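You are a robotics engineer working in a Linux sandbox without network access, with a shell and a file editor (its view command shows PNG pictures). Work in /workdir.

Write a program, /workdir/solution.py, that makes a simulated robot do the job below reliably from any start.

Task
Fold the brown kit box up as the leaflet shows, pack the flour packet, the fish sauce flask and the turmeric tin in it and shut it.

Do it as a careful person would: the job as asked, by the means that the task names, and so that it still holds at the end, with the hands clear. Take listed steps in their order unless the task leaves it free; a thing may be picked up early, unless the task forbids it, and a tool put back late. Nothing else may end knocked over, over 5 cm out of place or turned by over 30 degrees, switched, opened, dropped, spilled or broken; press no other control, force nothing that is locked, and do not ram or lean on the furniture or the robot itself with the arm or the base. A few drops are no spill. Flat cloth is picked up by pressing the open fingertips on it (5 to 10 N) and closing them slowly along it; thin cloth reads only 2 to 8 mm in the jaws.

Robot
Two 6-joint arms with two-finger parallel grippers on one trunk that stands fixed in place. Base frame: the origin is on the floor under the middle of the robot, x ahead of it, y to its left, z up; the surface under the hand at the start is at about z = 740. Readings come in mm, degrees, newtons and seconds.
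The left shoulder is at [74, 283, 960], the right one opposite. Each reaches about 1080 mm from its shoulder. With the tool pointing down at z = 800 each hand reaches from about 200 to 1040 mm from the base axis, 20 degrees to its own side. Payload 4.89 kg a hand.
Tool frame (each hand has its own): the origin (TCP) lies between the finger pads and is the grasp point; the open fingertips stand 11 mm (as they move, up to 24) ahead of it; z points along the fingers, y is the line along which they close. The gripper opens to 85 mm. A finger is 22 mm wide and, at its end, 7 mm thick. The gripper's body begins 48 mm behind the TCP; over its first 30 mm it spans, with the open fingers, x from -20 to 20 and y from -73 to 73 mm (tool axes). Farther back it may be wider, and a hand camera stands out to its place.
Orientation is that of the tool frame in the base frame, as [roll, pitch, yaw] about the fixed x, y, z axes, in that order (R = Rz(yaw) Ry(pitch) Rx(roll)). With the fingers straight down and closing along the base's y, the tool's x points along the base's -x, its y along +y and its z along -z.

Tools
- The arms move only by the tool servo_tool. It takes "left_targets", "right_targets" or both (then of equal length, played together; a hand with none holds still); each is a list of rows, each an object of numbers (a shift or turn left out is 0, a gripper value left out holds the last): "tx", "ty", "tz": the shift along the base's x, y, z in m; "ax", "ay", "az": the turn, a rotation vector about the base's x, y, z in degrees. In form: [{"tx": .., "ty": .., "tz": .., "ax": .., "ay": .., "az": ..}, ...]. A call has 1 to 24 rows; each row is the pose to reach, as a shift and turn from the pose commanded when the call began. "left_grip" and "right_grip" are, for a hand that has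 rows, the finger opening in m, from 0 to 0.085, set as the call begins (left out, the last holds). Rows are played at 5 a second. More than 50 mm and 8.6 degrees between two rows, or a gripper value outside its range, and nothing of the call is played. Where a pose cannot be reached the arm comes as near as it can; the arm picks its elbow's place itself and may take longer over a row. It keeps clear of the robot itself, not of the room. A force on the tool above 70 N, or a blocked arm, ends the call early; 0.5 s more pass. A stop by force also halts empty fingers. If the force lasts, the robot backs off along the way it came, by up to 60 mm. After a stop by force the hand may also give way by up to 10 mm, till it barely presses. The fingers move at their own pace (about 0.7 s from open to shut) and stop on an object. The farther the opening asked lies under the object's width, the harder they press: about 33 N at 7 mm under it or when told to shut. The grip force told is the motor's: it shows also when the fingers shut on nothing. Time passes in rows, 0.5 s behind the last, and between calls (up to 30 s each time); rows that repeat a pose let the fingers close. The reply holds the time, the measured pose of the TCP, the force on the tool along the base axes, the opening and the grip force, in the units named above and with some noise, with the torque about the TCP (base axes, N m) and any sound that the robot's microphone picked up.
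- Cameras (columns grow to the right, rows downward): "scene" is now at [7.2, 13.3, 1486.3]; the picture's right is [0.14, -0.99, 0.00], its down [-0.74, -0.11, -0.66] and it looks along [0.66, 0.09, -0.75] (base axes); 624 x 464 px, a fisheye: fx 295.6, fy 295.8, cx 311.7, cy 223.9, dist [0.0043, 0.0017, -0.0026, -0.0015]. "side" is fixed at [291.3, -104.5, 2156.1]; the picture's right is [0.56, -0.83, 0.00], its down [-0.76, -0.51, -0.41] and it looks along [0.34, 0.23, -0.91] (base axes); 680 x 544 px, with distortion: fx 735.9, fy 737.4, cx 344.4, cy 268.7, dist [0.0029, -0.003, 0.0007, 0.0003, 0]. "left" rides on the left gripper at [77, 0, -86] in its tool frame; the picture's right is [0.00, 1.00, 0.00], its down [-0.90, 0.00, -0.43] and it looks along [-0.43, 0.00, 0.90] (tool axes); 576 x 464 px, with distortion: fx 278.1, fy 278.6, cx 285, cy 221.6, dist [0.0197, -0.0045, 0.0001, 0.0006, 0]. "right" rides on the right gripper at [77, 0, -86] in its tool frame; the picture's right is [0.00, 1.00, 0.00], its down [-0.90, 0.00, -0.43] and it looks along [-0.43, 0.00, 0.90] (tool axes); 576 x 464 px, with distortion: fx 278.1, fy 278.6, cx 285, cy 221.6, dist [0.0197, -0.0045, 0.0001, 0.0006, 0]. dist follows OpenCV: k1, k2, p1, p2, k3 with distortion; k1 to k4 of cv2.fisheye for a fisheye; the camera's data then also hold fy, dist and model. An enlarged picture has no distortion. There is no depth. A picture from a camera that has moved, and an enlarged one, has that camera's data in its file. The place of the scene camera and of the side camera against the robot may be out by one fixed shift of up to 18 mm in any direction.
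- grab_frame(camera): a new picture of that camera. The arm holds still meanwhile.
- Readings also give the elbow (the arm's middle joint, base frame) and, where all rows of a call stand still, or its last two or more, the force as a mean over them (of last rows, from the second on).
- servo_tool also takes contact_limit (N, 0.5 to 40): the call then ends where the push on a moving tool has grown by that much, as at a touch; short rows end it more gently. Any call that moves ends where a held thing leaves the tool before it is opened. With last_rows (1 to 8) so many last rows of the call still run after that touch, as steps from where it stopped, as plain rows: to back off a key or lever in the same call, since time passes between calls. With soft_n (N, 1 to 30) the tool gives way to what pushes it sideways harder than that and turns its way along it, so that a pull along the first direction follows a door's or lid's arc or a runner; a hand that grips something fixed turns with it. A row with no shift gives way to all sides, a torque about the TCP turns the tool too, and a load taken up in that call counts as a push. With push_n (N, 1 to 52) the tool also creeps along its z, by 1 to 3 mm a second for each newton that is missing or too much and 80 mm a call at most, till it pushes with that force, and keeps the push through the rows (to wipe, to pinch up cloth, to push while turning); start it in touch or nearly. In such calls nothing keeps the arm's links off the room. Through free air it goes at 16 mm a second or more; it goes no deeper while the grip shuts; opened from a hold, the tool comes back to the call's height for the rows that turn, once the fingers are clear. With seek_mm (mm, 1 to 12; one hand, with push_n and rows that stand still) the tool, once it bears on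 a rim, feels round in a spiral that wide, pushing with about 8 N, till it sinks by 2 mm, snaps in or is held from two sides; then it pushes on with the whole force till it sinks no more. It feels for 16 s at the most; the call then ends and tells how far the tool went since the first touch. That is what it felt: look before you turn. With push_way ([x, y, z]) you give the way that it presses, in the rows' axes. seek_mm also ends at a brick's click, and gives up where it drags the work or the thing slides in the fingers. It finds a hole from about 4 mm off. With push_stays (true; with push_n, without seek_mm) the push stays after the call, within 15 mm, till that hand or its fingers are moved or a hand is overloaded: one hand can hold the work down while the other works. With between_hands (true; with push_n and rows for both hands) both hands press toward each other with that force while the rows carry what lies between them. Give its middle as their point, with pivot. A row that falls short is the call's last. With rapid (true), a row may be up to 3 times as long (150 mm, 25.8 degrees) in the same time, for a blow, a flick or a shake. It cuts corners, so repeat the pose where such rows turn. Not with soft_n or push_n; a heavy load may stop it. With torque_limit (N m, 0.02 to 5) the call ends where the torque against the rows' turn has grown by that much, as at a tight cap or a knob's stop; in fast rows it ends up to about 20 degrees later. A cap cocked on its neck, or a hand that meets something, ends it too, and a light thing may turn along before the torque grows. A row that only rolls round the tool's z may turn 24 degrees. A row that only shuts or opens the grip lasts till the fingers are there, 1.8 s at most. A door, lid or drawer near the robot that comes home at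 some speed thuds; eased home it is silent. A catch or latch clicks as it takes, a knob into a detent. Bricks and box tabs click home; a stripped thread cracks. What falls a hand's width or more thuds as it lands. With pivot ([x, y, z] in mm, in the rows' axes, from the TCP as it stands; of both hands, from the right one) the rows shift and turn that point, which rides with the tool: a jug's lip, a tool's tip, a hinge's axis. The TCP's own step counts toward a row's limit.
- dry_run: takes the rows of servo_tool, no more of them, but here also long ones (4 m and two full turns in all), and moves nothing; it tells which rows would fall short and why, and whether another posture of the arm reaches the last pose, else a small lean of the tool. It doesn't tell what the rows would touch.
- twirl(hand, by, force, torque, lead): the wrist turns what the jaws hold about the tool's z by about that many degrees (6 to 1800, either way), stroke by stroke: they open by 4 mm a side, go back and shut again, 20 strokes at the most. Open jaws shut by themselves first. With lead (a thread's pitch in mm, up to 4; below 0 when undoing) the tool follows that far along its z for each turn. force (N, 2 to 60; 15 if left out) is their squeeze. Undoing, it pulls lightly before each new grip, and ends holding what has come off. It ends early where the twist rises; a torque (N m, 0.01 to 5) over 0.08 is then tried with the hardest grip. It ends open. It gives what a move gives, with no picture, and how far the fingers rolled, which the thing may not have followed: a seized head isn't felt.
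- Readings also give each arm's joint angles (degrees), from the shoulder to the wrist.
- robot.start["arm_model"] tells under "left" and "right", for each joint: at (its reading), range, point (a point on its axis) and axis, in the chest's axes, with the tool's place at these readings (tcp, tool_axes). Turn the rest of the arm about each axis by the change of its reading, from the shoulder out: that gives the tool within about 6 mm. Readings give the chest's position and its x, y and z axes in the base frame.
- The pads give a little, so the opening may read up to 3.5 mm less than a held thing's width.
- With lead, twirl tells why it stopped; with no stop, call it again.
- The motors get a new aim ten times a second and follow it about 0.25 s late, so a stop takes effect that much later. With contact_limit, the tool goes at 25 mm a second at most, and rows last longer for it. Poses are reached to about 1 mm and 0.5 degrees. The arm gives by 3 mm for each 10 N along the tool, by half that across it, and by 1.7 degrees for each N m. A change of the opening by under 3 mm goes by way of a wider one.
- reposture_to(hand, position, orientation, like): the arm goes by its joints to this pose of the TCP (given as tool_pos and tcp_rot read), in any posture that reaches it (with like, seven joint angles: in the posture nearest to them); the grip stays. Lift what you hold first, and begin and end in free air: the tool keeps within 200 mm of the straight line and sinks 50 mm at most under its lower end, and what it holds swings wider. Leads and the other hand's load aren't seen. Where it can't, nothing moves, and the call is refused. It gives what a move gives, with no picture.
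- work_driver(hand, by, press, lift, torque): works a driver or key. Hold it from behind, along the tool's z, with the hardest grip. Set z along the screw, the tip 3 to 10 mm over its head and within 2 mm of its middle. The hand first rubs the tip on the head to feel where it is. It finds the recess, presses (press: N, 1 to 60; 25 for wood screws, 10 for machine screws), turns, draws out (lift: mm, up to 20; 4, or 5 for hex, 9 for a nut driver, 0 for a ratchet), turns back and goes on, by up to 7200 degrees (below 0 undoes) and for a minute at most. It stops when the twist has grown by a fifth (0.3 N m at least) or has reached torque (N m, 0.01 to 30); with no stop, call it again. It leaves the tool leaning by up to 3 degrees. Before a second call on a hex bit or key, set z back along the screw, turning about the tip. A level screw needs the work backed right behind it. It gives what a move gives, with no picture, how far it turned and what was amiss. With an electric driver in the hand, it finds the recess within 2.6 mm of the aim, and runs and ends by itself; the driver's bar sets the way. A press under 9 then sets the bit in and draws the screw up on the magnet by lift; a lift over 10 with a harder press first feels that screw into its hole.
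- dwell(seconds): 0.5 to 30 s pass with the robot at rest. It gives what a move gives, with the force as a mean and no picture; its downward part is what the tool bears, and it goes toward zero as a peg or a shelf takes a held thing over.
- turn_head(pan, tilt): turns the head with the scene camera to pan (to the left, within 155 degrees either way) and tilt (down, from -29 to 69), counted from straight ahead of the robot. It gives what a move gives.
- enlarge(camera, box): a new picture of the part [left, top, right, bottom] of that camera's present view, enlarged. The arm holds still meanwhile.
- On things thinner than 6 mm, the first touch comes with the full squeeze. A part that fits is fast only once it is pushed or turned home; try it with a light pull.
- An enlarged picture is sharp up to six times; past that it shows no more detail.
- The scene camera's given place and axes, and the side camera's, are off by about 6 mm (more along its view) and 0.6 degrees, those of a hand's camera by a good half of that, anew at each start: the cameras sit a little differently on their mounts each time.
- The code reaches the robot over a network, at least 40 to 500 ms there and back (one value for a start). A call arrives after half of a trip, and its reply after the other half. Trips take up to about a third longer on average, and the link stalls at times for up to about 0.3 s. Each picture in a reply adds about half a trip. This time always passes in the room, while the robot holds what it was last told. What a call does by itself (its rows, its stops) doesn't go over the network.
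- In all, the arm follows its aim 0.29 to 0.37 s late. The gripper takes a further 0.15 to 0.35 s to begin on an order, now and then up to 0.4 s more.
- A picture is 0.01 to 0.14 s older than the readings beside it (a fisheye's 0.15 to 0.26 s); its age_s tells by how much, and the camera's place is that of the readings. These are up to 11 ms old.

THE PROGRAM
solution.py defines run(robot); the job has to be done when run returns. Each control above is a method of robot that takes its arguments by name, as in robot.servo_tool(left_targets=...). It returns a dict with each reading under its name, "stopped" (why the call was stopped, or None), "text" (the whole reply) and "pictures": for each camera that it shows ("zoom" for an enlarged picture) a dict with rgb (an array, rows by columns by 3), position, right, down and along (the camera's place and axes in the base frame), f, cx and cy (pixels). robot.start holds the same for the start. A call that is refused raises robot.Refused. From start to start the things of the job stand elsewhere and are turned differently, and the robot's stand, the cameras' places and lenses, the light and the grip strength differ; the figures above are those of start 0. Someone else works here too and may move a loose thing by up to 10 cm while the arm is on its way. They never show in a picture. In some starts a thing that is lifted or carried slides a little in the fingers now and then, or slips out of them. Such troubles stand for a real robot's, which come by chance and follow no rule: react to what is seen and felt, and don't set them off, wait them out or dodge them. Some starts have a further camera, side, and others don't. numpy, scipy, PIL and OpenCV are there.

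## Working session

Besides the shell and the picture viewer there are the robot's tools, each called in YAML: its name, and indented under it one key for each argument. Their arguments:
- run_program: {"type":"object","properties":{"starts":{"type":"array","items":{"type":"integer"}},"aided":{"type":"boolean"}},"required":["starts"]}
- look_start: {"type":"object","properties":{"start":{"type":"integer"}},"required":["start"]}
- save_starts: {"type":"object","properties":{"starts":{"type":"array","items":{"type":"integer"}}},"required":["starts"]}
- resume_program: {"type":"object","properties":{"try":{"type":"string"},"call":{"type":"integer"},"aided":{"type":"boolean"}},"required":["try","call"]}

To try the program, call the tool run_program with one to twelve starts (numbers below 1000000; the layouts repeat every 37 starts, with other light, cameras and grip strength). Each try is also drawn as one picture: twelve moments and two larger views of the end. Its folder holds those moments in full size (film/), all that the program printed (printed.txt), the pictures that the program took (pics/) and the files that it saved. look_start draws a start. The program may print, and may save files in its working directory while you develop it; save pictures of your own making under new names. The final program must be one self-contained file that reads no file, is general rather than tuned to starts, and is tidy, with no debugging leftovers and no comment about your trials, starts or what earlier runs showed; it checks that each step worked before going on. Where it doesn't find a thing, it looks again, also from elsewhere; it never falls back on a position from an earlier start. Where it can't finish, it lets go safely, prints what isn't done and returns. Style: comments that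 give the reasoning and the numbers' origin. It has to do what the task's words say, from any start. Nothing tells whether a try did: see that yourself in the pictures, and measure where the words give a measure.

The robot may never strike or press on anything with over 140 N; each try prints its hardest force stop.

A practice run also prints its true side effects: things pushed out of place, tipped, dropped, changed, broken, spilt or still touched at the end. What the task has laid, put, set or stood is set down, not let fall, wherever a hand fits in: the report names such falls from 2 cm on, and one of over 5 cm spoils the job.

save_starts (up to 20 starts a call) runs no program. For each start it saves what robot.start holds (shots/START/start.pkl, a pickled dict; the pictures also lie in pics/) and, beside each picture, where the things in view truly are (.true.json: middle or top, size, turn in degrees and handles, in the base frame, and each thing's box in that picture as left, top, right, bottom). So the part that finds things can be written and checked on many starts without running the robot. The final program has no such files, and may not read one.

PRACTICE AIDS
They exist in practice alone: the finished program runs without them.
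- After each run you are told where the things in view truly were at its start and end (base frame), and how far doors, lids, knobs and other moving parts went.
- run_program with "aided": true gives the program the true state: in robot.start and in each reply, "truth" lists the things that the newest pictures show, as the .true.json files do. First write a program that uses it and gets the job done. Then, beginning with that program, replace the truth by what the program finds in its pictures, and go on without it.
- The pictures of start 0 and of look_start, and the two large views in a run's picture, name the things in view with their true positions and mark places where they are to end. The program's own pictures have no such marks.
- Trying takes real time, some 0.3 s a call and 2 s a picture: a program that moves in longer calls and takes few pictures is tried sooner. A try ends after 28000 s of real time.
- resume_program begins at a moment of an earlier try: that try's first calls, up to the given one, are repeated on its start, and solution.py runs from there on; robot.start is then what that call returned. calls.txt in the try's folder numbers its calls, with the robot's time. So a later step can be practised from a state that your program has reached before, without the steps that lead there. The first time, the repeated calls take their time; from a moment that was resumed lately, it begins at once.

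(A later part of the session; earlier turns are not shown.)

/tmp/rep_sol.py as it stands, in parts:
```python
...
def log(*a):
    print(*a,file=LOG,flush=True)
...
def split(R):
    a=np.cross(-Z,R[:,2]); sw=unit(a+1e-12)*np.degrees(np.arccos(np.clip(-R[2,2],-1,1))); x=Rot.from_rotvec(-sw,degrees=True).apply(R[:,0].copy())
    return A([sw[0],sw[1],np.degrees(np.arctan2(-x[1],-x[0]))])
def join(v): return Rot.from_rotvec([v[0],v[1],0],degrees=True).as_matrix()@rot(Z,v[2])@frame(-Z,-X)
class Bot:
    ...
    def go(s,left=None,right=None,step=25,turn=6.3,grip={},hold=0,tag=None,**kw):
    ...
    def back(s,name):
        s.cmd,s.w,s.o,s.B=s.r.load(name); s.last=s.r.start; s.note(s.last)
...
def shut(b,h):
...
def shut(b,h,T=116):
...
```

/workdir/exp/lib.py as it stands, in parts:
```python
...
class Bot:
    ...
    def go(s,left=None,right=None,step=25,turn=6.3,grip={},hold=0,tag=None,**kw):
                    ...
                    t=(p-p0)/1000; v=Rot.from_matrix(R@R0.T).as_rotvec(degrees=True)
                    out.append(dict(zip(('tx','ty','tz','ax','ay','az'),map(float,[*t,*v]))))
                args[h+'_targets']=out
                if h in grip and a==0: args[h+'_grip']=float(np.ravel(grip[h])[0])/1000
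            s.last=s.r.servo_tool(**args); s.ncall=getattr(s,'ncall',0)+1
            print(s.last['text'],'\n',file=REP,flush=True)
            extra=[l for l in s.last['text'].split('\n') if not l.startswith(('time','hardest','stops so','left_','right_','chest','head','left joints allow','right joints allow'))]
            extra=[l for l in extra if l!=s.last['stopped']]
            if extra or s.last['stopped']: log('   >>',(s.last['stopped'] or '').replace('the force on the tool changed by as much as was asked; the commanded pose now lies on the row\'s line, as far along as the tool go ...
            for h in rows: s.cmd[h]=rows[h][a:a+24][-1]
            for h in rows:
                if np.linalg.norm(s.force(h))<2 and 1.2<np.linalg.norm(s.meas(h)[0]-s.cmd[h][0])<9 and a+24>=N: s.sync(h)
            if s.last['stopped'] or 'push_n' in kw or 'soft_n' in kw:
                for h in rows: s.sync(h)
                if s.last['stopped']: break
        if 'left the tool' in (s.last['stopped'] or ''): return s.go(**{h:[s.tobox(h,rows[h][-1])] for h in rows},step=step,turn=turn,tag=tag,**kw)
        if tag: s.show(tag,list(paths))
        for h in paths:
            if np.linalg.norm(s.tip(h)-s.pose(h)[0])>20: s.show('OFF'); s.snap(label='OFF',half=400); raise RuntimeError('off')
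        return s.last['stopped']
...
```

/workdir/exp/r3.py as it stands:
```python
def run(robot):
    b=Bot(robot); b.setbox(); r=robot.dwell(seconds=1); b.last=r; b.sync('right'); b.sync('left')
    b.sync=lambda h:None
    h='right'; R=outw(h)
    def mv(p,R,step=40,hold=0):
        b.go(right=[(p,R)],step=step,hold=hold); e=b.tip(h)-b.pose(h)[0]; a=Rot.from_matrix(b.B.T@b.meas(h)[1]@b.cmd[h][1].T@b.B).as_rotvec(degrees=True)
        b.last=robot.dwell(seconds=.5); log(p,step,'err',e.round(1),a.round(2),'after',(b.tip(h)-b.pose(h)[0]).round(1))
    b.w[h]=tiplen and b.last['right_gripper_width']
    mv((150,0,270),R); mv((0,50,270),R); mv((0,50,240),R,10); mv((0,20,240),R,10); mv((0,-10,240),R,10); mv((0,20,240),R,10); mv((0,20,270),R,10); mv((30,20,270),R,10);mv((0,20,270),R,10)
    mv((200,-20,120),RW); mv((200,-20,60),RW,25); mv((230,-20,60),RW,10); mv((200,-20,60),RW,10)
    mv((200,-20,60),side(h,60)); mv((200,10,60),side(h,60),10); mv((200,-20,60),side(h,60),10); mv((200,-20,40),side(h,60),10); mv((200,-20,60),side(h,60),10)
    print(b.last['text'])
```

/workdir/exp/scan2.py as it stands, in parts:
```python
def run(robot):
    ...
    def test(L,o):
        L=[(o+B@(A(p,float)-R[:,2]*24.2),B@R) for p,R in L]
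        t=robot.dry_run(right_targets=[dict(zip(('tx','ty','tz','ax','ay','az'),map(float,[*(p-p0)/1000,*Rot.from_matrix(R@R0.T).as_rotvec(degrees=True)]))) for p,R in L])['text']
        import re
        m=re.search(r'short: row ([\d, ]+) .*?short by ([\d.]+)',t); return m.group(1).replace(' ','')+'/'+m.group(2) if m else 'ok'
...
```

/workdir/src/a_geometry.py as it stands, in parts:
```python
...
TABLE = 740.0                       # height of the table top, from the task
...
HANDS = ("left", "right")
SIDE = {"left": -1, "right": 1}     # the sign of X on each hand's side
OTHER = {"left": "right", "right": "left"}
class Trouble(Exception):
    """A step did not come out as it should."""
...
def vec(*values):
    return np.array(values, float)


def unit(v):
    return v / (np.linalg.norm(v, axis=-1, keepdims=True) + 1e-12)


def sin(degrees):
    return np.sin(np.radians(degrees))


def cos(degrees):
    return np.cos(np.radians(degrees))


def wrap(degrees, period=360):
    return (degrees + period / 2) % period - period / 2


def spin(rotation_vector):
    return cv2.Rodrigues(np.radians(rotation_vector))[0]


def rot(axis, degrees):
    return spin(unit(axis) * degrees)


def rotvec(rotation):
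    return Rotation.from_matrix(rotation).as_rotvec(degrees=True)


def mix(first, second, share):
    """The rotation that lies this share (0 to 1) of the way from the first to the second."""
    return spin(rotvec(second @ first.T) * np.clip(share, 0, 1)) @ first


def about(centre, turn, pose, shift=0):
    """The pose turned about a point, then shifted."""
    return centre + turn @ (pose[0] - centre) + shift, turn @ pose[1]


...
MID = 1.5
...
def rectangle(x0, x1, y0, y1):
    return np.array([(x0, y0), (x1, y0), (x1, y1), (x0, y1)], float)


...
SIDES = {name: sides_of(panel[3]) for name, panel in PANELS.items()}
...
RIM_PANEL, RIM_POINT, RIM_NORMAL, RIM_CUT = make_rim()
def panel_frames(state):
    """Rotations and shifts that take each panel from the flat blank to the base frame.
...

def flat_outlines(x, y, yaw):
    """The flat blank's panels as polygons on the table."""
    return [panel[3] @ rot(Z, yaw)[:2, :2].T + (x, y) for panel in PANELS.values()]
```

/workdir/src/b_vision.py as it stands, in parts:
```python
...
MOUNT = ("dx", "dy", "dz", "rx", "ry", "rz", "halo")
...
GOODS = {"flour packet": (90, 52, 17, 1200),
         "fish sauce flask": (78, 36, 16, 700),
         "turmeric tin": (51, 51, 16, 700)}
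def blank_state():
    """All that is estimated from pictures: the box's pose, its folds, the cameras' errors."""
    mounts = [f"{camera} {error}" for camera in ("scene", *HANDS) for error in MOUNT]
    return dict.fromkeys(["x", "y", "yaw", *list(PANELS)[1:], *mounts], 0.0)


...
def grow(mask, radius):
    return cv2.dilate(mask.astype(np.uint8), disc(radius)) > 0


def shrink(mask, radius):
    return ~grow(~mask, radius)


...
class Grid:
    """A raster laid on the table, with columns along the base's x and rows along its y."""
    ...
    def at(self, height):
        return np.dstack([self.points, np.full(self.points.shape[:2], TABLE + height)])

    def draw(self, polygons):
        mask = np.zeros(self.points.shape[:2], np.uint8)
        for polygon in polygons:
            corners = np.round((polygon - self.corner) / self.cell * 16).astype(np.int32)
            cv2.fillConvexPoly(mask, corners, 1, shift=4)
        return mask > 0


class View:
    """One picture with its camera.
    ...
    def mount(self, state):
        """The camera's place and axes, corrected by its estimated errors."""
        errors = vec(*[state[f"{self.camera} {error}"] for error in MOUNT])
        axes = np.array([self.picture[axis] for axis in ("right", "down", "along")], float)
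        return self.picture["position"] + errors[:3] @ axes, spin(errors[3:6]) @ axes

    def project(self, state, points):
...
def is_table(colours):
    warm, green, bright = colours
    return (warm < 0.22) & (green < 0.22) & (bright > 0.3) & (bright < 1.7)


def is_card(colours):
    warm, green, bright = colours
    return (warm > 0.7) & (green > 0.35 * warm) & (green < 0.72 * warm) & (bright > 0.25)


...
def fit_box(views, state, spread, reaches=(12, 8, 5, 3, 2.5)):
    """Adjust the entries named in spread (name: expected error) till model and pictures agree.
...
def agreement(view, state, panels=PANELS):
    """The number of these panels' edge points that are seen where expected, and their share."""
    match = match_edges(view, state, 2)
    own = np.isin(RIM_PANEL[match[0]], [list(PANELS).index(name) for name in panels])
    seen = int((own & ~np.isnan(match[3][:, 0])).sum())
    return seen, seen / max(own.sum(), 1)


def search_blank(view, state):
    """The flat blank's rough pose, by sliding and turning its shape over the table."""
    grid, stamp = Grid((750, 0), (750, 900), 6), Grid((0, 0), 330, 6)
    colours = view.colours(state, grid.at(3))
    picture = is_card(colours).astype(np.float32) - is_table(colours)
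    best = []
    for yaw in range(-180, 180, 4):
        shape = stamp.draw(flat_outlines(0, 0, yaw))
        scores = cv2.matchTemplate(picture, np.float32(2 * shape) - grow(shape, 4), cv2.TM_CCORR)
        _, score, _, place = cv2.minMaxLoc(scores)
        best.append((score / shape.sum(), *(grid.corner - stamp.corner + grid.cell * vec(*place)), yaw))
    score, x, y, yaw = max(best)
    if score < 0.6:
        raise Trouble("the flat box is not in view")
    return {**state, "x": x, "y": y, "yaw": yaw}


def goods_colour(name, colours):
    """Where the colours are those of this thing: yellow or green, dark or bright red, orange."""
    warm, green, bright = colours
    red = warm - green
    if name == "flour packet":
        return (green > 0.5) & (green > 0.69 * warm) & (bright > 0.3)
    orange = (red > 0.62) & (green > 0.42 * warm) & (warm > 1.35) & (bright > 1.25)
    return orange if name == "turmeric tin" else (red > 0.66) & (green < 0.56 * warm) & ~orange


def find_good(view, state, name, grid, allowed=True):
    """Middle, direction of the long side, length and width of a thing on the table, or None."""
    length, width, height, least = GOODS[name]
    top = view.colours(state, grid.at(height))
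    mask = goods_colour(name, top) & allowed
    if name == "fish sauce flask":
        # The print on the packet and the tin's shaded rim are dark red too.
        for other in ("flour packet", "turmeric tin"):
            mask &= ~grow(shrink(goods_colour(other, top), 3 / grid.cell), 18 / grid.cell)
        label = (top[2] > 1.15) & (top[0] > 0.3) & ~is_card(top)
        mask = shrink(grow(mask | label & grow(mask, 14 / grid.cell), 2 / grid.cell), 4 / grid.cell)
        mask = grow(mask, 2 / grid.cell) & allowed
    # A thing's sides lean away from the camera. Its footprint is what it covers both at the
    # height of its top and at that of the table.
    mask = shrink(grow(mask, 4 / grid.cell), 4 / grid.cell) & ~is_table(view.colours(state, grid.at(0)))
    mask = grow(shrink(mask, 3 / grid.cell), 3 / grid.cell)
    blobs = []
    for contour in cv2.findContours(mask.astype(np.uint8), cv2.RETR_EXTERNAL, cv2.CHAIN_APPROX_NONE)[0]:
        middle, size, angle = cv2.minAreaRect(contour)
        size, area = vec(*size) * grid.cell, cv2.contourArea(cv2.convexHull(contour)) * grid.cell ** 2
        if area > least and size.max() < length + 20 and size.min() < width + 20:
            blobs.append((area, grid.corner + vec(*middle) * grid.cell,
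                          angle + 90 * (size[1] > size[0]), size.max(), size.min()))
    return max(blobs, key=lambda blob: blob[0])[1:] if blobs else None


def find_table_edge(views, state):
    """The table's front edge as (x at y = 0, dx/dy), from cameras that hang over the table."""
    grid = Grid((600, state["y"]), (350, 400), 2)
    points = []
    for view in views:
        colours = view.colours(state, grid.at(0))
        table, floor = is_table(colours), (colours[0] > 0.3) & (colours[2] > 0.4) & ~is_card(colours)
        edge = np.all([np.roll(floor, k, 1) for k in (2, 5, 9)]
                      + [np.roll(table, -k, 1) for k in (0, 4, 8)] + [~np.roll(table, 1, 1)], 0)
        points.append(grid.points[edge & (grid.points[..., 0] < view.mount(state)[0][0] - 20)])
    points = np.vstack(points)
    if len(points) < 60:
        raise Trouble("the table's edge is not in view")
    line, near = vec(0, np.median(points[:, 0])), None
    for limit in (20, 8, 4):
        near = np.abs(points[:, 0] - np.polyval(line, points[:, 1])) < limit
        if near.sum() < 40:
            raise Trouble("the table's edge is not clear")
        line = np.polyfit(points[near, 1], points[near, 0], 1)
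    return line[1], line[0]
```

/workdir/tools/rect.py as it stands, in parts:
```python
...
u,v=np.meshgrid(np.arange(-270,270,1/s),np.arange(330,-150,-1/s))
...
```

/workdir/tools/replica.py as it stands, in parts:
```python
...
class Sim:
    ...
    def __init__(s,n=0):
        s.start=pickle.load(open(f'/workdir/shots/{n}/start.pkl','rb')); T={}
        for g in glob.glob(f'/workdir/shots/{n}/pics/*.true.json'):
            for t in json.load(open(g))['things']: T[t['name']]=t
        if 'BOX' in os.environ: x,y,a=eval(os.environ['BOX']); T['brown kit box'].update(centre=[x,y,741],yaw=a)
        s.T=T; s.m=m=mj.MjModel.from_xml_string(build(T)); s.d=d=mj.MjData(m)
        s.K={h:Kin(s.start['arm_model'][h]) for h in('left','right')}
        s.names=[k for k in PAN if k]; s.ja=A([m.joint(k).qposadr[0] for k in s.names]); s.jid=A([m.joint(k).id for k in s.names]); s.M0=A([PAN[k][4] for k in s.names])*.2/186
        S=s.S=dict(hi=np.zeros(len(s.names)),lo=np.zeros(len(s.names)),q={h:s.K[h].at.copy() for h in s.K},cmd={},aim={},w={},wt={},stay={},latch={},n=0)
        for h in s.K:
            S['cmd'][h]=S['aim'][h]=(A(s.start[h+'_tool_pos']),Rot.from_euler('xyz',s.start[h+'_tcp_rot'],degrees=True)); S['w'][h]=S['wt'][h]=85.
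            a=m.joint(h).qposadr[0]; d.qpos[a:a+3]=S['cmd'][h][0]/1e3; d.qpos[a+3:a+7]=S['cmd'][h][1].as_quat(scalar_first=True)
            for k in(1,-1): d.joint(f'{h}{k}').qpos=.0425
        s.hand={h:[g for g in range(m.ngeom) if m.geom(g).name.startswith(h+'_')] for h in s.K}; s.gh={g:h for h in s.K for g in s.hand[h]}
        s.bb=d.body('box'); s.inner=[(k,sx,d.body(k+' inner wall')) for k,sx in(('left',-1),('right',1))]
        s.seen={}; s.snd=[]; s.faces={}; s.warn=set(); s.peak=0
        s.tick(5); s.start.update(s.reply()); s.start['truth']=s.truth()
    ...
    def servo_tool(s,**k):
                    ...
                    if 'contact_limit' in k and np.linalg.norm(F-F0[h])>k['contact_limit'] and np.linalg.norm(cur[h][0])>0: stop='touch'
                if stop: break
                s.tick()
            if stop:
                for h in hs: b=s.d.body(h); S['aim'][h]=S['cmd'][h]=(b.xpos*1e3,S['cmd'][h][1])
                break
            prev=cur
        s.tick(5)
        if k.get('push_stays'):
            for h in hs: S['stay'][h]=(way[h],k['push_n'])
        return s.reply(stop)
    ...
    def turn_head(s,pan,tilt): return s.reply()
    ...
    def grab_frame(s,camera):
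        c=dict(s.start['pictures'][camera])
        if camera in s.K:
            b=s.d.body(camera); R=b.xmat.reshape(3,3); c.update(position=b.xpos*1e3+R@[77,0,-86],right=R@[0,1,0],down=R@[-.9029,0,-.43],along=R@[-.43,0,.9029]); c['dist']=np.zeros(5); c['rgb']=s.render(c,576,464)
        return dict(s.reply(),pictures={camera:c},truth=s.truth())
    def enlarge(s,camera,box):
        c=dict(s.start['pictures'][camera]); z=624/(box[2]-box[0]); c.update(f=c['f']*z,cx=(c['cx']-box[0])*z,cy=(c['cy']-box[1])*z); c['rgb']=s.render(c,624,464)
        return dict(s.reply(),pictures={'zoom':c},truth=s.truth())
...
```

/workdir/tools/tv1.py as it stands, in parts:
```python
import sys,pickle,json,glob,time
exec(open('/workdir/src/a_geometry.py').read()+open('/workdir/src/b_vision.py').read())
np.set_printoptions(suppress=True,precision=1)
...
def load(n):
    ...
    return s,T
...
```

```bash
cd /workdir; cat > /tmp/a.py <<'E'
import sys; sys.path.insert(0,'/workdir/tools')
from tv1 import *
for n in range(37):
    s,T=load(n); b=T['brown kit box']
    G={k.split()[-1]:T[k] for k in GOODS}
    d=np.linalg.norm(vec(*G['tin']['centre'][:2])-G['flask']['centre'][:2])
    others={k:(v.get('centre'),v.get('size')) for k,v in T.items() if not k.startswith('brown') and k not in GOODS and 'goal' not in k}
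    print(n,b['centre'][:2],round(wrap(b['yaw']+90)),*[(k,g['centre'][:2],g['yaw']) for k,g in G.items()],round(d),s['head pan, tilt'],s['pictures']['scene']['position'].round(),others or '')
E
python3 /tmp/a.py | sed 's/\.0//g'
```

```text
0 [691, 68] 0 ('packet', [664, 453], -146) ('flask', [724, -288], -164) ('tin', [838, -215], -55) 135 [8.1, 48.5] [   7.   13. 1486.] 
1 [728, -111] -24 ('packet', [632, 251], -91) ('flask', [748, -459], -99) ('tin', [645, -488], 11) 107 [-9.4, 47.7] [   8.  -16. 1488.] 
2 [772, -40] -111 ('packet', [694, 364], 14) ('flask', [717, -399], -32) ('tin', [545, -389], -103) 172 [8.3, 44.8] [  11.   14. 1492.] 
3 [651, -37] -20 ('packet', [734, 324], 14) ('flask', [623, -345], -62) ('tin', [832, -438], -107) 229 [10.8, 54] [  -0.   16. 1478.] 
4 [562, -107] 19 ('packet', [536, 290], 142) ('flask', [684, -463], -80) ('tin', [495, -440], 108) 190 [7.4, 54.8] [  -1.   11. 1476.] 
5 [637, 2] 2 ('packet', [553, 376], -142) ('flask', [561, -411], -67) ('tin', [752, -293], 117) 225 [-20.8, 51.3] [  -1.  -32. 1482.] {'leaflet': ([982, 380, 873], [420, 193, 265])}
6 [731, -97] 19 ('packet', [783, 387], -134) ('flask', [979, -298], -42) ('tin', [607, -398], 106) 385 [20.1, 51.3] [  -1.   31. 1482.] 
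7 [675, 50] -2 ('packet', [696, 412], 164) ('flask', [664, -269], 15) ('tin', [766, -353], -24) 132 [2.3, 29.8] [  25.    4. 1520.] 
8 [722, -7] -10 ('packet', [560, 313], -123) ('flask', [513, -45], 138) ('tin', [648, -309], -114) 297 [-0.3, 47] [  10.   -0. 1489.] 
9 [671, -39] -16 ('packet', [690, 348], 76) ('flask', [700, -330], 148) ('tin', [804, -331], 123) 104 [-5.9, 54.2] [   0.   -9. 1477.] 
10 [625, -56] -23 ('packet', [496, 237], 99) ('flask', [586, -450], 29) ('tin', [458, -226], 4) 258 [-18.4, 43] [   9.  -32. 1496.] 
11 [762, 129] -94 ('packet', [619, 338], -52) ('flask', [707, -290], -12) ('tin', [613, -393], -165) 139 [6.1, 54.9] [  -0.    9. 1476.] 
12 [579, 77] -34 ('packet', [609, 313], -61) ('flask', [630, -225], -20) ('tin', [667, -357], 38) 137 [-13.4, 63.6] [ -15.  -17. 1464.] 
13 [728, -101] -14 ('packet', [682, 219], 115) ('flask', [727, -374], 86) ('tin', [852, -446], 130) 144 [-2.9, 43.7] [  14.   -5. 1494.] 
14 [580, 122] -9 ('packet', [603, 480], -84) ('flask', [715, -210], -25) ('tin', [591, -273], -12) 139 [14, 51.1] [   2.   22. 1482.] 
15 [554, -122] 31 ('packet', [663, 307], 120) ('flask', [717, -453], 44) ('tin', [503, -414], -169) 218 [-5.9, 58] [  -5.   -8. 1472.] 
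16 [702, 45] -10 ('packet', [692, 361], 75) ('flask', [777, -261], 44) ('tin', [668, -346], 85) 138 [11, 51.3] [   3.   17. 1482.] 
17 [696, -61] -28 ('packet', [786, 357], 51) ('flask', [705, -343], -115) ('tin', [893, -430], 37) 207 [-3.9, 56.2] [  -2.   -6. 1474.] 
18 [781, 13] 124 ('packet', [653, 352], -94) ('flask', [697, -293], 180) ('tin', [688, -389], 36) 96 [-12.4, 45.9] [   9.  -21. 1491.] 
19 [608, -6] -26 ('packet', [616, 316], -30) ('flask', [635, -371], -113) ('tin', [629, -258], 49) 113 [-2.8, 63] [ -12.   -4. 1465.] 
20 [642, 98] -2 ('packet', [607, 433], 167) ('flask', [630, -241], 66) ('tin', [537, -135], -127) 141 [4.2, 43.6] [  14.    7. 1495.] 
21 [720, -209] 79 ('packet', [583, 88], -152) ('flask', [539, -368], 4) ('tin', [561, -497], 173) 131 [-37.1, 45.3] [  -8.  -59. 1492.] 
22 [676, -92] 80 ('packet', [542, 251], 83) ('flask', [631, -427], 92) ('tin', [554, -334], -26) 121 [-9.9, 48] [   7.  -16. 1487.] 
23 [777, -18] 105 ('packet', [604, 461], -64) ('flask', [820, -284], 14) ('tin', [732, -361], -29) 117 [3.4, 56.8] [  -3.    5. 1473.] 
24 [715, 3] -31 ('packet', [698, 221], 164) ('flask', [880, -408], -143) ('tin', [644, -299], -162) 260 [3.9, 57.1] [  -3.    6. 1473.] 
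25 [714, 11] 14 ('packet', [823, 502], -160) ('flask', [904, -150], -111) ('tin', [654, -231], 12) 263 [15.1, 59.8] [ -10.   21. 1469.] 
26 [720, -74] 82 ('packet', [497, 349], -76) ('flask', [778, -294], -124) ('tin', [619, -420], 79) 203 [-6.5, 49.6] [   6.  -10. 1484.] 
27 [737, -10] -6 ('packet', [714, 413], 112) ('flask', [565, -226], -109) ('tin', [497, -379], -161) 167 [-1.8, 51.3] [   5.   -3. 1482.] 
28 [604, -33] -32 ('packet', [569, 206], -133) ('flask', [700, -370], -86) ('tin', [577, -309], -79) 137 [-6, 50.3] [   5.  -10. 1483.] 
29 [609, 87] -13 ('packet', [600, 396], 27) ('flask', [858, -174], 27) ('tin', [553, -233], -82) 311 [1.5, 55.6] [  -1.    2. 1475.] {'leaflet': ([967, 392, 873], [420, 193, 265])}
30 [730, -148] 136 ('packet', [655, 297], -29) ('flask', [966, -269], -67) ('tin', [765, -387], 124) 233 [0.1, 43] [  14.    0. 1496.] 
31 [616, -56] 26 ('packet', [592, 231], -156) ('flask', [669, -363], 131) ('tin', [604, -549], 106) 197 [-33.3, 41.1] [  -1.  -56. 1499.] 
32 [602, 85] 20 ('packet', [699, 352], -86) ('flask', [613, -220], -176) ('tin', [510, -187], 109) 108 [21.3, 29.2] [  18.   40. 1521.] 
33 [708, -105] 58 ('packet', [542, 193], -72) ('flask', [556, -391], -73) ('tin', [512, -163], 135) 232 [0.3, 45.3] [  12.    1. 1492.] 
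34 [784, 107] -73 ('packet', [690, 385], 105) ('flask', [774, -328], -162) ('tin', [661, -181], 26) 185 [14.5, 56.7] [  -5.   21. 1474.] 
35 [773, 151] -66 ('packet', [747, 428], 177) ('flask', [718, -230], 170) ('tin', [645, -136], 23) 119 [4.7, 47.7] [   9.    8. 1488.] 
36 [783, -86] 101 ('packet', [663, 437], -151) ('flask', [740, -318], 131) ('tin', [602, -368], 173) 147 [-3, 45.8] [  11.   -5. 1491.] 
```

```bash
cd /workdir; cat > src/c_arms.py <<'E'


# ------------------------------------------------------------------------------------ moving

# Corners of the shut fingertips in tool axes. The pads end 1.7 mm ahead of their backing.
TIP = np.array([(x, side * y, z) for x in (-11, 11) for side in (1, -1)
                for y, z in ((3, 0), (7, -1.7))])
GIVE = vec(0.18, 0.18, 0.42)        # mm per N by which a hand that points down yields to a push


def facing(way):
    """The hand pointing down, with its camera on this side and its fingers closing across."""
    return np.column_stack([way, np.cross(-Z, way), -Z])


def lean(rotation, way, degrees):
    """The hand with its wrist leaning toward a level direction."""
    return rot(np.cross(Z, way), degrees) @ rotation


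def against(point, push, rotation):
    """The pose in which the foremost corner of the fingertips pushes this way on a point."""
    return point - push * (TIP @ rotation.T @ push).max(), rotation


def tip_length(opening):
    """From the TCP to the fingertips, which swing on 57.5 mm links: 11 mm open, 24 mm shut."""
    return np.sqrt(57.5 ** 2 - (opening / 2 - 5.5) ** 2) - 33


def to_angles(rotation):
    """A rotation (base frame) as a lean about x and y and a twist about the hand's own axis.

    The twist is 0 with the camera toward the robot, which is the middle of the last joint's
    range, so going straight in these angles never runs that joint into its end.
    """
    tilt = unit(np.cross(-Z, rotation[:, 2])) * np.degrees(np.arccos(np.clip(-rotation[2, 2], -1, 1)))
    camera = spin(-tilt) @ rotation[:, 0]
    return vec(*tilt[:2], np.degrees(np.arctan2(-camera[1], -camera[0])))


def from_angles(angles):
    return spin(angles * (1, 1, 0)) @ rot(Z, angles[2]) @ facing(-X)


def make_rows(waypoints, step, turn=6.3):
    """Cut paths (hand -> poses, as many for each hand) into rows of at most step mm.

    A turn of 6.3 degrees in lean and twist stays under the tool's limit of 8.6 degrees a row.
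    """
    hands = list(waypoints)
    poses = np.array([[np.r_[point, to_angles(rotation)] for point, rotation in waypoints[hand]]
                      for hand in hands]).swapaxes(0, 1)
    rows = []
    for start, end in zip(poses, poses[1:]):
        need = np.linalg.norm((end - start).reshape(-1, 2, 3), axis=2) / (step, turn)
        for row in np.linspace(start, end, max(1, int(np.ceil(need.max() - 1e-6))) + 1)[1:]:
            rows.append({hand: (pose[:3], from_angles(pose[3:])) for hand, pose in zip(hands, row)})
    return rows


class Arms:
    """Moves the hands along paths given in the frame of the work."""

    def __init__(self, robot):
        self.robot, self.reading = robot, robot.start
        self.opening = {hand: self.width(hand) for hand in HANDS}
        self.aim = {hand: self.measured(hand) for hand in HANDS}    # the commanded TCP poses
        self.unsure, self.pushing = set(), set()
        self.origin = self.axes = None
        self.set_frame(0, 0, -90)

    def set_frame(self, x, y, yaw):
        self.origin, self.axes = vec(x, y, TABLE), rot(Z, yaw)

    def local(self, x, y, height=0):
        """A place over the table, given by the base's x and y, in the frame of the work."""
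        return (vec(x, y, TABLE + height) - self.origin) @ self.axes

    def width(self, hand):
        return float(np.clip(self.reading[hand + "_gripper_width"], 0, 85))

    def force(self, hand):
        return vec(*self.reading[hand + "_force"]) @ self.axes

    def measured(self, hand):
        return (vec(*self.reading[hand + "_tool_pos"]),
                Rotation.from_euler("xyz", self.reading[hand + "_tcp_rot"], degrees=True).as_matrix())

    def at_tip(self, hand, pose, sign=1):
        """From the TCP's pose to the fingertips' (or back, with sign -1)."""
        return pose[0] + sign * tip_length(self.opening[hand]) * pose[1][:, 2], pose[1]

    def pose(self, hand, felt=False):
        """The fingertips' commanded pose, or their measured one."""
        point, rotation = self.at_tip(hand, self.measured(hand) if felt else self.aim[hand])
        return (point - self.origin) @ self.axes, self.axes.T @ rotation

    def take_reading(self, moved, changed):
        """Keep track of the commanded poses, which all rows count from but no reading tells.

        Stops and pushes change them; then they follow from the measured pose and the arm's give,
        and more exactly once the hand is free again. Otherwise the reading only corrects them a
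        little, since each move ends about 0.7 mm off at random.
        """
        for hand in HANDS:
            (point, rotation), force = self.measured(hand), vec(*self.reading[hand + "_force"])
            free = np.linalg.norm(force) < 2.5
            if hand in changed or hand in self.pushing:
                self.aim[hand] = point - (0 if free else GIVE * force), rotation
                self.unsure.add(hand)
            elif hand in moved and free:
                share, (aimed, turned) = 1 if hand in self.unsure else 0.3, self.aim[hand]
                self.aim[hand] = aimed + share * (point - aimed), mix(turned, rotation, share)
                self.unsure.discard(hand)

    def move(self, hand, *path, other=(), step=40, grip=None, span=None, hold=0, **options):
        """Move through poses, or points with the rotation kept. Returns whether a touch ended it.

        other is a path for the other hand, step the mm a row (at 5 rows a second), grip the
        opening to ask for, span the one that will result, hold a number of rows at rest.
        """
        if grip is not None:
            self.opening[hand], options[hand + "_grip"] = span or grip, grip / 1000
        paths = {hand: path, OTHER[hand]: other} if other else {hand: path}
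        waypoints = {}
        for who, poses in paths.items():
            line = [self.at_tip(who, self.aim[who])]
            for pose in poses:
                point, rotation = pose if len(pose) == 2 else (pose, self.axes.T @ line[-1][1])
                line.append((self.origin + self.axes @ vec(*point), self.axes @ rotation))
            waypoints[who] = line + line[-1:] * (max(len(path), len(other)) - len(poses) + hold)
        self.pushing = self.pushing - set(paths) | set(paths if options.get("push_stays") else ())
        return self.play(make_rows(waypoints, step), step, options)

    def play(self, rows, step, options):
        """Send the rows, 24 to a call, and go on after the harmless kinds of early end."""
        hands = list(rows[0])
        while rows:
            targets = {hand + "_targets": [self.as_target(hand, row[hand]) for row in rows[:24]]
                       for hand in hands}
            self.reading = self.robot.servo_tool(**targets, **options)
            options = {name: value for name, value in options.items() if "_grip" not in name}
            stopped = self.reading["stopped"] or ""
            short = re.search(r"out of reach.*?row (\d+).*?short by ([\d.]+) mm", self.reading["text"])
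            if not stopped and not short:
                self.aim.update({hand: self.at_tip(hand, pose, -1) for hand, pose in rows[:24][-1].items()})
                rows = rows[24:]
                continue
            self.take_reading(hands, HANDS if stopped else hands)
            if "as much as was asked" in stopped:
                return True
            if "left the tool" in stopped:          # also said when open fingers lift off card
                rows = rows[min(int(re.search(r"row (\d+)", stopped)[1]), len(rows)) - 1:]
            elif stopped or float(short[2]) > 30:
                raise Trouble(stopped or "a pose is out of reach")
            else:
                rows = rows[int(short[1]):]
            rows = make_rows({hand: [self.at_tip(hand, self.aim[hand])] + [row[hand] for row in rows]
                              for hand in hands}, step + 3)
        self.take_reading(hands, hands if "push_n" in options else ())
        return False

    def as_target(self, hand, pose):
        point, rotation = self.at_tip(hand, pose, -1)
        values = np.r_[(point - self.aim[hand][0]) / 1000, rotvec(rotation @ self.aim[hand][1].T)]
        return dict(zip(("tx", "ty", "tz", "ax", "ay", "az"), values.tolist()))

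    def shift(self, hand, by, **options):
        return self.move(hand, self.pose(hand)[0] + by, **options)

    def grip(self, hand, opening, hold=4, **options):
        """Change the opening, with the fingertips staying where they are."""
        self.move(hand, self.pose(hand), grip=opening, hold=hold, **options)

    def push(self, hand, force, *path, hold=6, stays=True, **options):
        """Push down with a set force; a push that stays holds the work for the other hand."""
        self.move(hand, *path, hold=hold, push_n=force, push_way=[0.0, 0.0, -1.0], push_stays=stays,
                  **options)

    def press_card(self, hand, place, rotation, force):
        """Hold flat card down with the two open fingertips, so that it can't turn under them."""
        point = against(vec(*place, 2 * MID), -Z, rotation)[0]
        self.move(hand, (point + 50 * Z, rotation), point + 5 * Z, grip=60)
        if not self.move(hand, point - 6 * Z, step=2, contact_limit=3):
            raise Trouble("the fingers found nothing to press on")
        self.push(hand, force, hold=8)

    def lift_off(self, hand, height):
        self.shift(hand, height * Z, grip=67, step=30)

    def withdraw(self, hand, distance, *path):
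        """Back out along the fingers, then follow a path."""
        point, rotation = self.pose(hand)
        self.move(hand, point - distance * rotation[:, 2], *path, step=35)
E
cat > src/d_place.py <<'E'


# --------------------------------------------------------------------------- the working place

FRONT = facing(-Y)
# The floor's middle goes this far behind the table's edge. The front wall then hangs over with
# room for a finger under it, and the floor is still wholly on the table.
SETBACK = 75
# In this range of the base's y both arms reach all poses around the box.
WORKING_Y = (-20, 80)
PIVOT = vec(0, 30)                  # the blank is dragged here: near its middle, yet on its floor
# Where flaps and hands come lower than the goods are high while the box is folded.
WORKING_AREA = (rectangle(-255, 255, -150, 700), rectangle(-320, 320, -60, 85))
TABLE_MAP = Grid((750, 0), (500, 800), 8)
SHOULDER = {"left": vec(74, 283), "right": vec(74, -283)}


def mount_spread(camera, shift, turn):
    return {f"{camera} {error}": spread for error, spread in zip(MOUNT, 3 * [shift] + 3 * [turn] + [0.5])}


def placed(points, x, y, yaw):
    """Points of the box frame laid on the table at a pose; the pose may be columns of poses."""
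    across, along = points[:, 0], points[:, 1]
    return np.stack([x + cos(yaw) * across - sin(yaw) * along,
                     y + sin(yaw) * across + cos(yaw) * along], -1)


def drag_sweep(corners):
    """The blank's rim all along a drag through (x, y, yaw) poses of its pivot."""
    poses = np.vstack([np.linspace(start, end, 25) for start, end in zip(corners, corners[1:])])
    return placed(RIM_POINT[::4, :2] - PIVOT, *poses.T[..., None])


class Workplace(Arms):
    """Finds the things, keeps track of the box, and makes room for folding it."""

    def __init__(self, robot):
        super().__init__(robot)
        self.state = {**blank_state(), "x": 700.0}
        self.overview = self.edge = self.table = self.carrier = None
        self.goods = {}                             # name -> (middle, direction of its long side)

    def photo(self, camera):
        return View(camera, self.robot.grab_frame(camera=camera)["pictures"][camera])

    def zoom(self, point, half):
        """An enlarged scene picture that reaches half mm to each side of a point (base frame)."""
        lens = self.overview.picture
        size = half * lens["f"] / np.linalg.norm(point - lens["position"])
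        middle = np.clip(self.overview.project(self.state, point), size, vec(*lens["rgb"].shape[1::-1]) - size)
        box = [int(value) for value in (*(middle - size), *(middle + size))]
        return View("scene", self.robot.enlarge(camera="scene", box=box)["pictures"]["zoom"])

    def zoom_box(self, half):
        return self.zoom(vec(self.state["x"], self.state["y"], TABLE + 40) + rot(Z, self.state["yaw"]) @ (40 * Y), half)

    def stand_clear(self, *hands):
        """Raise the hands to the sides, where they hide none of the table from the head."""
        rests = [(self.local(400, -430 * SIDE[hand], 300), self.axes.T @ facing(-X)) for hand in hands]
        self.move(hands[0], rests[0], other=rests[1:], step=45)

    def survey(self):
        """Find the blank, the table and the errors of all three cameras.

        A hand camera's error turns with the hand and the blank does not, so two pictures taken a
        quarter turn apart tell one from the other. The head camera is then set by the blank.
        """
        self.stand_clear(*HANDS)
        for tilt in (48, 55, 42):
            self.robot.turn_head(pan=0, tilt=tilt)
            self.overview = self.photo("scene")
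            state, score = search_box([self.overview], self.state)
            if score < 0.5:
                continue
            # The look comes from behind the table's edge and from within easy reach.
            middle = self.local(np.clip(state["x"], 620, 680), np.clip(state["y"], -100, 100), 290)
            views = []
            for hand in HANDS:
                for way in (X * SIDE[hand], -Y):
                    self.move(hand, (middle + 110 * way, facing(way)), grip=85, hold=1, step=45)
                    views.append(self.photo(hand))
                self.stand_clear(hand)
            self.state = search_box(views, state)[0]
            scene, rough = self.zoom_box(380), {"x": 20, "y": 20, "yaw": 3}
            hands = {**mount_spread("left", 3.5, 0.35), **mount_spread("right", 3.5, 0.35)}
            state = fit_box(views, self.state, {**rough, **hands})[0]
            state = fit_box([scene], state, mount_spread("scene", 12, 0.6), (40, 30, 20, 12, 8, 5, 3, 2.5))[0]
            if min(agreement(view, state)[1] for view in (*views, scene)) > 0.3:
                self.state, self.edge = state, find_table_edge(views, state)
                return
        raise Trouble("the flat box is not found")

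    def track(self, folds=None, hands=(), held=False, half=280):
        """Update the box's pose and the given folds (panel: expected error) from new pictures.

        Returns the scene picture. A box that nobody holds may have been moved, so it is searched
        for afresh if few of its edges are where they were.
        """
        views = [self.zoom_box(half), *map(self.photo, hands)]
        spread = {"x": 3, "y": 3, "yaw": 1.5, **(folds or {})}
        state, count = fit_box(views, self.state, spread)
        if not held and agreement(views[0], state)[1] < 0.4:
            moved = search_box([self.photo("scene")], self.state)[0]
            moved, more = fit_box(views, moved, {**spread, "x": 15, "y": 15, "yaw": 4}, (20, 12, 8, 5, 3, 2.5))
            state, count = (moved, more) if more > 1.3 * count else (state, count)
            if count < 100:
                raise Trouble("the box is lost from view")
        if count >= 100:                            # with fewer, the arms hide too much of it
            self.state = state
        self.set_frame(self.state["x"], self.state["y"], self.state["yaw"])
        return views[0]

    def find_goods(self, names):
        """Find these goods with the head camera, or else with a look from a hand."""
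        def views():
            for y in (330, -330, 0):
                yield self.zoom(vec(720, y, TABLE), 380)
            for hand in HANDS:
                for x in (600, 800):
                    self.move(hand, (self.local(x, -350 * SIDE[hand], 320), FRONT), grip=85, hold=1)
                    view = self.photo(hand)
                    self.stand_clear(hand)
                    yield view

        missing, grid = set(names), Grid((750, 0), (420, 720), 2)
        on_table = grid.points[..., 0] > np.polyval(self.edge, grid.points[..., 1]) - 20
        for view in views():
            for name in sorted(missing):
                seen = find_good(view, self.state, name, grid, on_table)
                if seen:
                    self.goods[name] = seen
                    missing.remove(name)
            if not missing:
                return
        raise Trouble("not found: " + ", ".join(sorted(missing)))

    def map_table(self):
        """Mark the table's top where nothing stands on it but the blank and the goods."""
        view, grid = self.photo("scene"), TABLE_MAP
        own = grow(grid.draw(silhouette(self.state, view.picture["position"])), 20 / grid.cell)
        for middle, _ in self.goods.values():
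            own |= np.linalg.norm(grid.points - middle, axis=-1) < 75
        self.table = shrink(grow(is_table(view.colours(self.state, grid.at(0))) | own, 2), 2)

    def working_pose(self, y):
        yaw = -90 - np.degrees(self.edge[0])
        return np.polyval(self.edge, y) + SETBACK, y, yaw

    def plan_drag(self):
        """The best way to drag the blank to the table's edge, turned with its lid to the back.

        Tries end places along the edge and poses on the way there. Returns the pivot's poses,
        the goods in the way, and a map of what the drag and the folding will cover.
        """
        grid, state = TABLE_MAP, self.state
        behind = grid.points[..., 0] - np.polyval(self.edge, grid.points[..., 1])
        blocked = grow(~self.table & (behind > 30), 25 / grid.cell)
        zones = {name: np.linalg.norm(grid.points - middle, axis=-1) < np.hypot(*GOODS[name][:2]) / 2 + 10
                 for name, (middle, _) in self.goods.items()}
        start = vec(*placed(PIVOT[None], state["x"], state["y"], state["yaw"])[0], state["yaw"])
        plans = []
        for y in (np.clip(state["y"], *WORKING_Y), *np.linspace(*WORKING_Y, 5)):
            pose = self.working_pose(y)
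            goal = vec(*placed(PIVOT[None], *pose)[0], start[2] + wrap(pose[2] - start[2]))
            area = grid.draw([placed(part, *pose) for part in WORKING_AREA])
            crowded = {name for name, zone in zones.items() if (zone & area).any()}
            vias = [vec(goal[0] + back, y + aside, yaw) for back in range(0, 200, 40)
                    for aside in range(-200, 201, 50) for yaw in np.linspace(start[2], goal[2], 3)]
            for via in ((start + goal) / 2, *vias):
                cells = grid.cells(drag_sweep([start, via, goal]))
                in_way = crowded | {name for name, zone in zones.items() if zone[cells].any()}
                # Costs in mm of dragging: never touch a fixture; rather not move goods, or let
                # flaps hang far over the edge, where they droop and could catch.
                cost = (np.linalg.norm(via[:2] - start[:2]) + np.linalg.norm(goal[:2] - via[:2])
                        + 1000 * blocked[cells].sum() + 600 * len(in_way) - 6 * min(behind[cells].min(), -60))
                plans.append((cost, [start, via, goal], in_way, area))
        _, corners, in_way, area = min(plans, key=lambda plan: plan[0])
        area[grid.cells(drag_sweep(corners))] = True
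        return corners, in_way, area | (behind < 0)

    def drag(self, corners):
        """Drag the blank with two fingertips; their pads grip it twice as well as the table does."""
        start, turn = corners[0], corners[-1][2] - corners[0][2]
        hand = "left" if start[1] > 0 else "right"
        self.set_frame(*start[:2], -90)
        rotation = rot(Z, -turn / 2) @ lean(FRONT, -Y, 15)
        self.move(hand, (150 * Z, rotation), step=45)
        self.press_card(hand, (0, 0), rotation, 15)
        if agreement(self.zoom_box(330), self.state)[1] > 0.2:      # else it was moved meanwhile
            held = self.pose(hand)
            poses = np.vstack([np.linspace(a, b, int(abs(b[2] - a[2]) / 3) + 2)[1:]
                               for a, b in zip(corners, corners[1:])])
            self.push(hand, 15, *[about(0 * Z, rot(Z, yaw - start[2]), held, self.local(x, y))
                                  for x, y, yaw in poses], step=8, hold=1)
            self.state.update(zip(("x", "y"), placed(-PIVOT[None], *poses[-1])[0]), yaw=wrap(poses[-1][2]))
        self.lift_off(hand, 120)
        self.stand_clear(hand)

    def park(self, name, busy):
        """Put a thing on the nearest free part of the table."""
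        hand, (point, rotation) = self.fetch(name)
        grid, middle = TABLE_MAP, self.goods[name][0]
        free = shrink(self.table & ~busy, 75 / grid.cell)
        for other, (place, _) in self.goods.items():
            free &= (np.linalg.norm(grid.points - place, axis=-1) > 120) | (other == name)
        free &= np.abs(np.linalg.norm(grid.points - SHOULDER[hand], axis=-1) - 590) < 230     # easy reach
        spots = grid.points[free] if free.any() else middle[None]
        spot = spots[np.argmin(np.linalg.norm(spots - middle, axis=1))]
        point = self.local(*spot, point[2])
        self.move(hand, point + 40 * Z, point + 12 * Z, step=30)
        self.set_down(hand, name, point)
        self.shift(hand, 100 * Z)
        self.stand_clear(hand)

    def place_blank(self):
        """Bring the blank to the table's edge, with the goods out of the way."""
        self.find_goods(GOODS)
        self.map_table()
        for _ in range(8):
            corners, in_way, busy = self.plan_drag()
            off = np.abs(corners[-1] - corners[0])
            self.set_frame(0, self.state["y"], -90)
            if in_way:
                for name in sorted(in_way):
                    self.park(name, busy)
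            elif (off < (4, 15, 2)).all():
                return
            else:
                self.drag(corners)
            self.track(half=350)
            self.find_goods(GOODS)
        raise Trouble("the flat box does not come to lie at the table's edge")

    def holds(self, hand, name):
        """Empty fingers would have closed 10 mm further; the pads' give hides up to 3.5 mm."""
        return abs(self.width(hand) - GOODS[name][1] + 1) < 4.5

    def fetch(self, name):
        """Take a thing across its width and lift it 40 mm. Returns the hand and its grasp pose.

        The hand leans 14 degrees along the thing, as it must later to keep off the open lid.
        """
        def grasp():
            middle, angle = self.goods[name]
            along = way if GOODS[name][0] == width else rot(Z, angle) @ X @ self.axes
            along = unit(along * np.sign(along @ way))
            return self.local(*middle, 6), lean(facing(along), along, 14), along

        width, hand, way = GOODS[name][1], None, None
        for _ in range(6):
            if not hand:
                hand = "left" if self.local(*self.goods[name][0])[0] < 0 else "right"
                way = -Y + 0.6 * SIDE[hand] * X     # camera toward the robot and off the box
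            point, rotation, way = grasp()
            self.move(hand, (point + 115 * Z, rotation), grip=width + 24, hold=1)
            expected = self.goods[name][0]
            seen = find_good(self.photo(hand), self.state, name, Grid(expected, 150, 1))
            if not seen:
                self.stand_clear(hand)
                self.find_goods([name])
                hand = None
                continue
            self.goods[name] = seen
            if np.linalg.norm(seen[0] - expected) > 30:
                continue                            # look once more, from straight above
            point, rotation, way = grasp()
            self.move(hand, (point + 60 * Z, rotation), point + 22 * Z)
            if not self.move(hand, point, step=5, contact_limit=4):
                self.grip(hand, width - 10, span=width)
                if self.holds(hand, name):
                    self.carrier = hand
                    self.shift(hand, 40 * Z, step=15)
                if self.holds(hand, name):
                    return hand, (point, rotation)
                self.carrier = None
                self.grip(hand, width + 24)
            self.shift(hand, 40 * Z)
        raise Trouble(f"the {name} could not be picked up")

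    def set_down(self, hand, name, point):
        """Lower a thing till it touches, and let go. Returns whether it was still in the hand."""
        self.move(hand, point - 7 * Z, step=2, contact_limit=2.5)
        held, self.carrier = self.holds(hand, name), None
        self.shift(hand, 0.5 * Z, grip=GOODS[name][1] + 7, hold=4)
        return held
E
python3 - <<'E'
s=open('/workdir/src/a_geometry.py').read()
s=s[:s.index('def flat_outlines')]+'''def silhouette(state, eye):
    """The polygons of the table that the panels hide from the eye."""
    polygons = []
    for turn, shift, (outline, _, _) in zip(*panel_frames(state), SIDES.values()):
        rays = outline @ turn.T[:2] + shift - eye
        polygons.append((eye + rays * (TABLE - eye[2]) / rays[:, 2:])[:, :2])
    return polygons
'''
open('/workdir/src/a_geometry.py','w').write(s)
s=open('/workdir/src/b_vision.py').read()
old=s[s.index('def search_blank'):s.index('def goods_colour')]
s=s.replace(old,'''def search_box(views, state):
    """The box's rough pose, by sliding and turning its shape over the table, and a score up to 1."""
    grid, stamp = Grid((750, 0), (800, 900), 6), Grid((state["x"], state["y"]), 420, 6)
    colours = [view.colours(state, grid.at(3)) for view in views]
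    picture = np.sign(sum(is_card(seen).astype(np.float32) - is_table(seen) for seen in colours))
    best = []
    for yaw in range(-180, 180, 4):
        shape = stamp.draw(silhouette({**state, "yaw": yaw}, views[0].mount(state)[0]))
        scores = cv2.matchTemplate(picture, np.float32(2 * shape) - grow(shape, 4), cv2.TM_CCORR)
        _, score, _, place = cv2.minMaxLoc(scores)
        best.append((score, shape.sum(), *(grid.corner + grid.cell * vec(*place) + 420), yaw))
    score, area, x, y, yaw = max(best)
    return {**state, "x": x, "y": y, "yaw": yaw}, score / area


''')
s=s.replace('''    def draw(self, polygons):
        mask''','''    def cells(self, points):
        """Row and column indices of these points; those outside go to the border."""
        index = np.clip(np.round((points - self.corner) / self.cell), 0, vec(*self.points.shape[1::-1]) - 1)
        return index[..., 1].astype(int), index[..., 0].astype(int)

    def draw(self, polygons):
        mask''')
s=s.replace('''        if area > least and size.max() < length + 20 and size.min() < width + 20:
            blobs.append((area, grid.corner + vec(*middle) * grid.cell,
                          angle + 90 * (size[1] > size[0]), size.max(), size.min()))''','''        if area > least and abs(size.max() - length) < 14 and abs(size.min() - width) < 14:
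            blobs.append((area, grid.corner + vec(*middle) * grid.cell, angle + 90 * (size[1] > size[0])))''')
s=s.replace('''"""Middle, direction of the long side, length and width of a thing on the table, or None."""''','''"""The middle of a thing on the table and the direction of its long side, or None."""''')
s=s.replace('''as (x at y = 0, dx/dy), from''','''as x = a y + b, given as (a, b), from''').replace("    return line[1], line[0]\n","    return line\n")
open('/workdir/src/b_vision.py','w').write(s)
E
```

```text
(no output)
```

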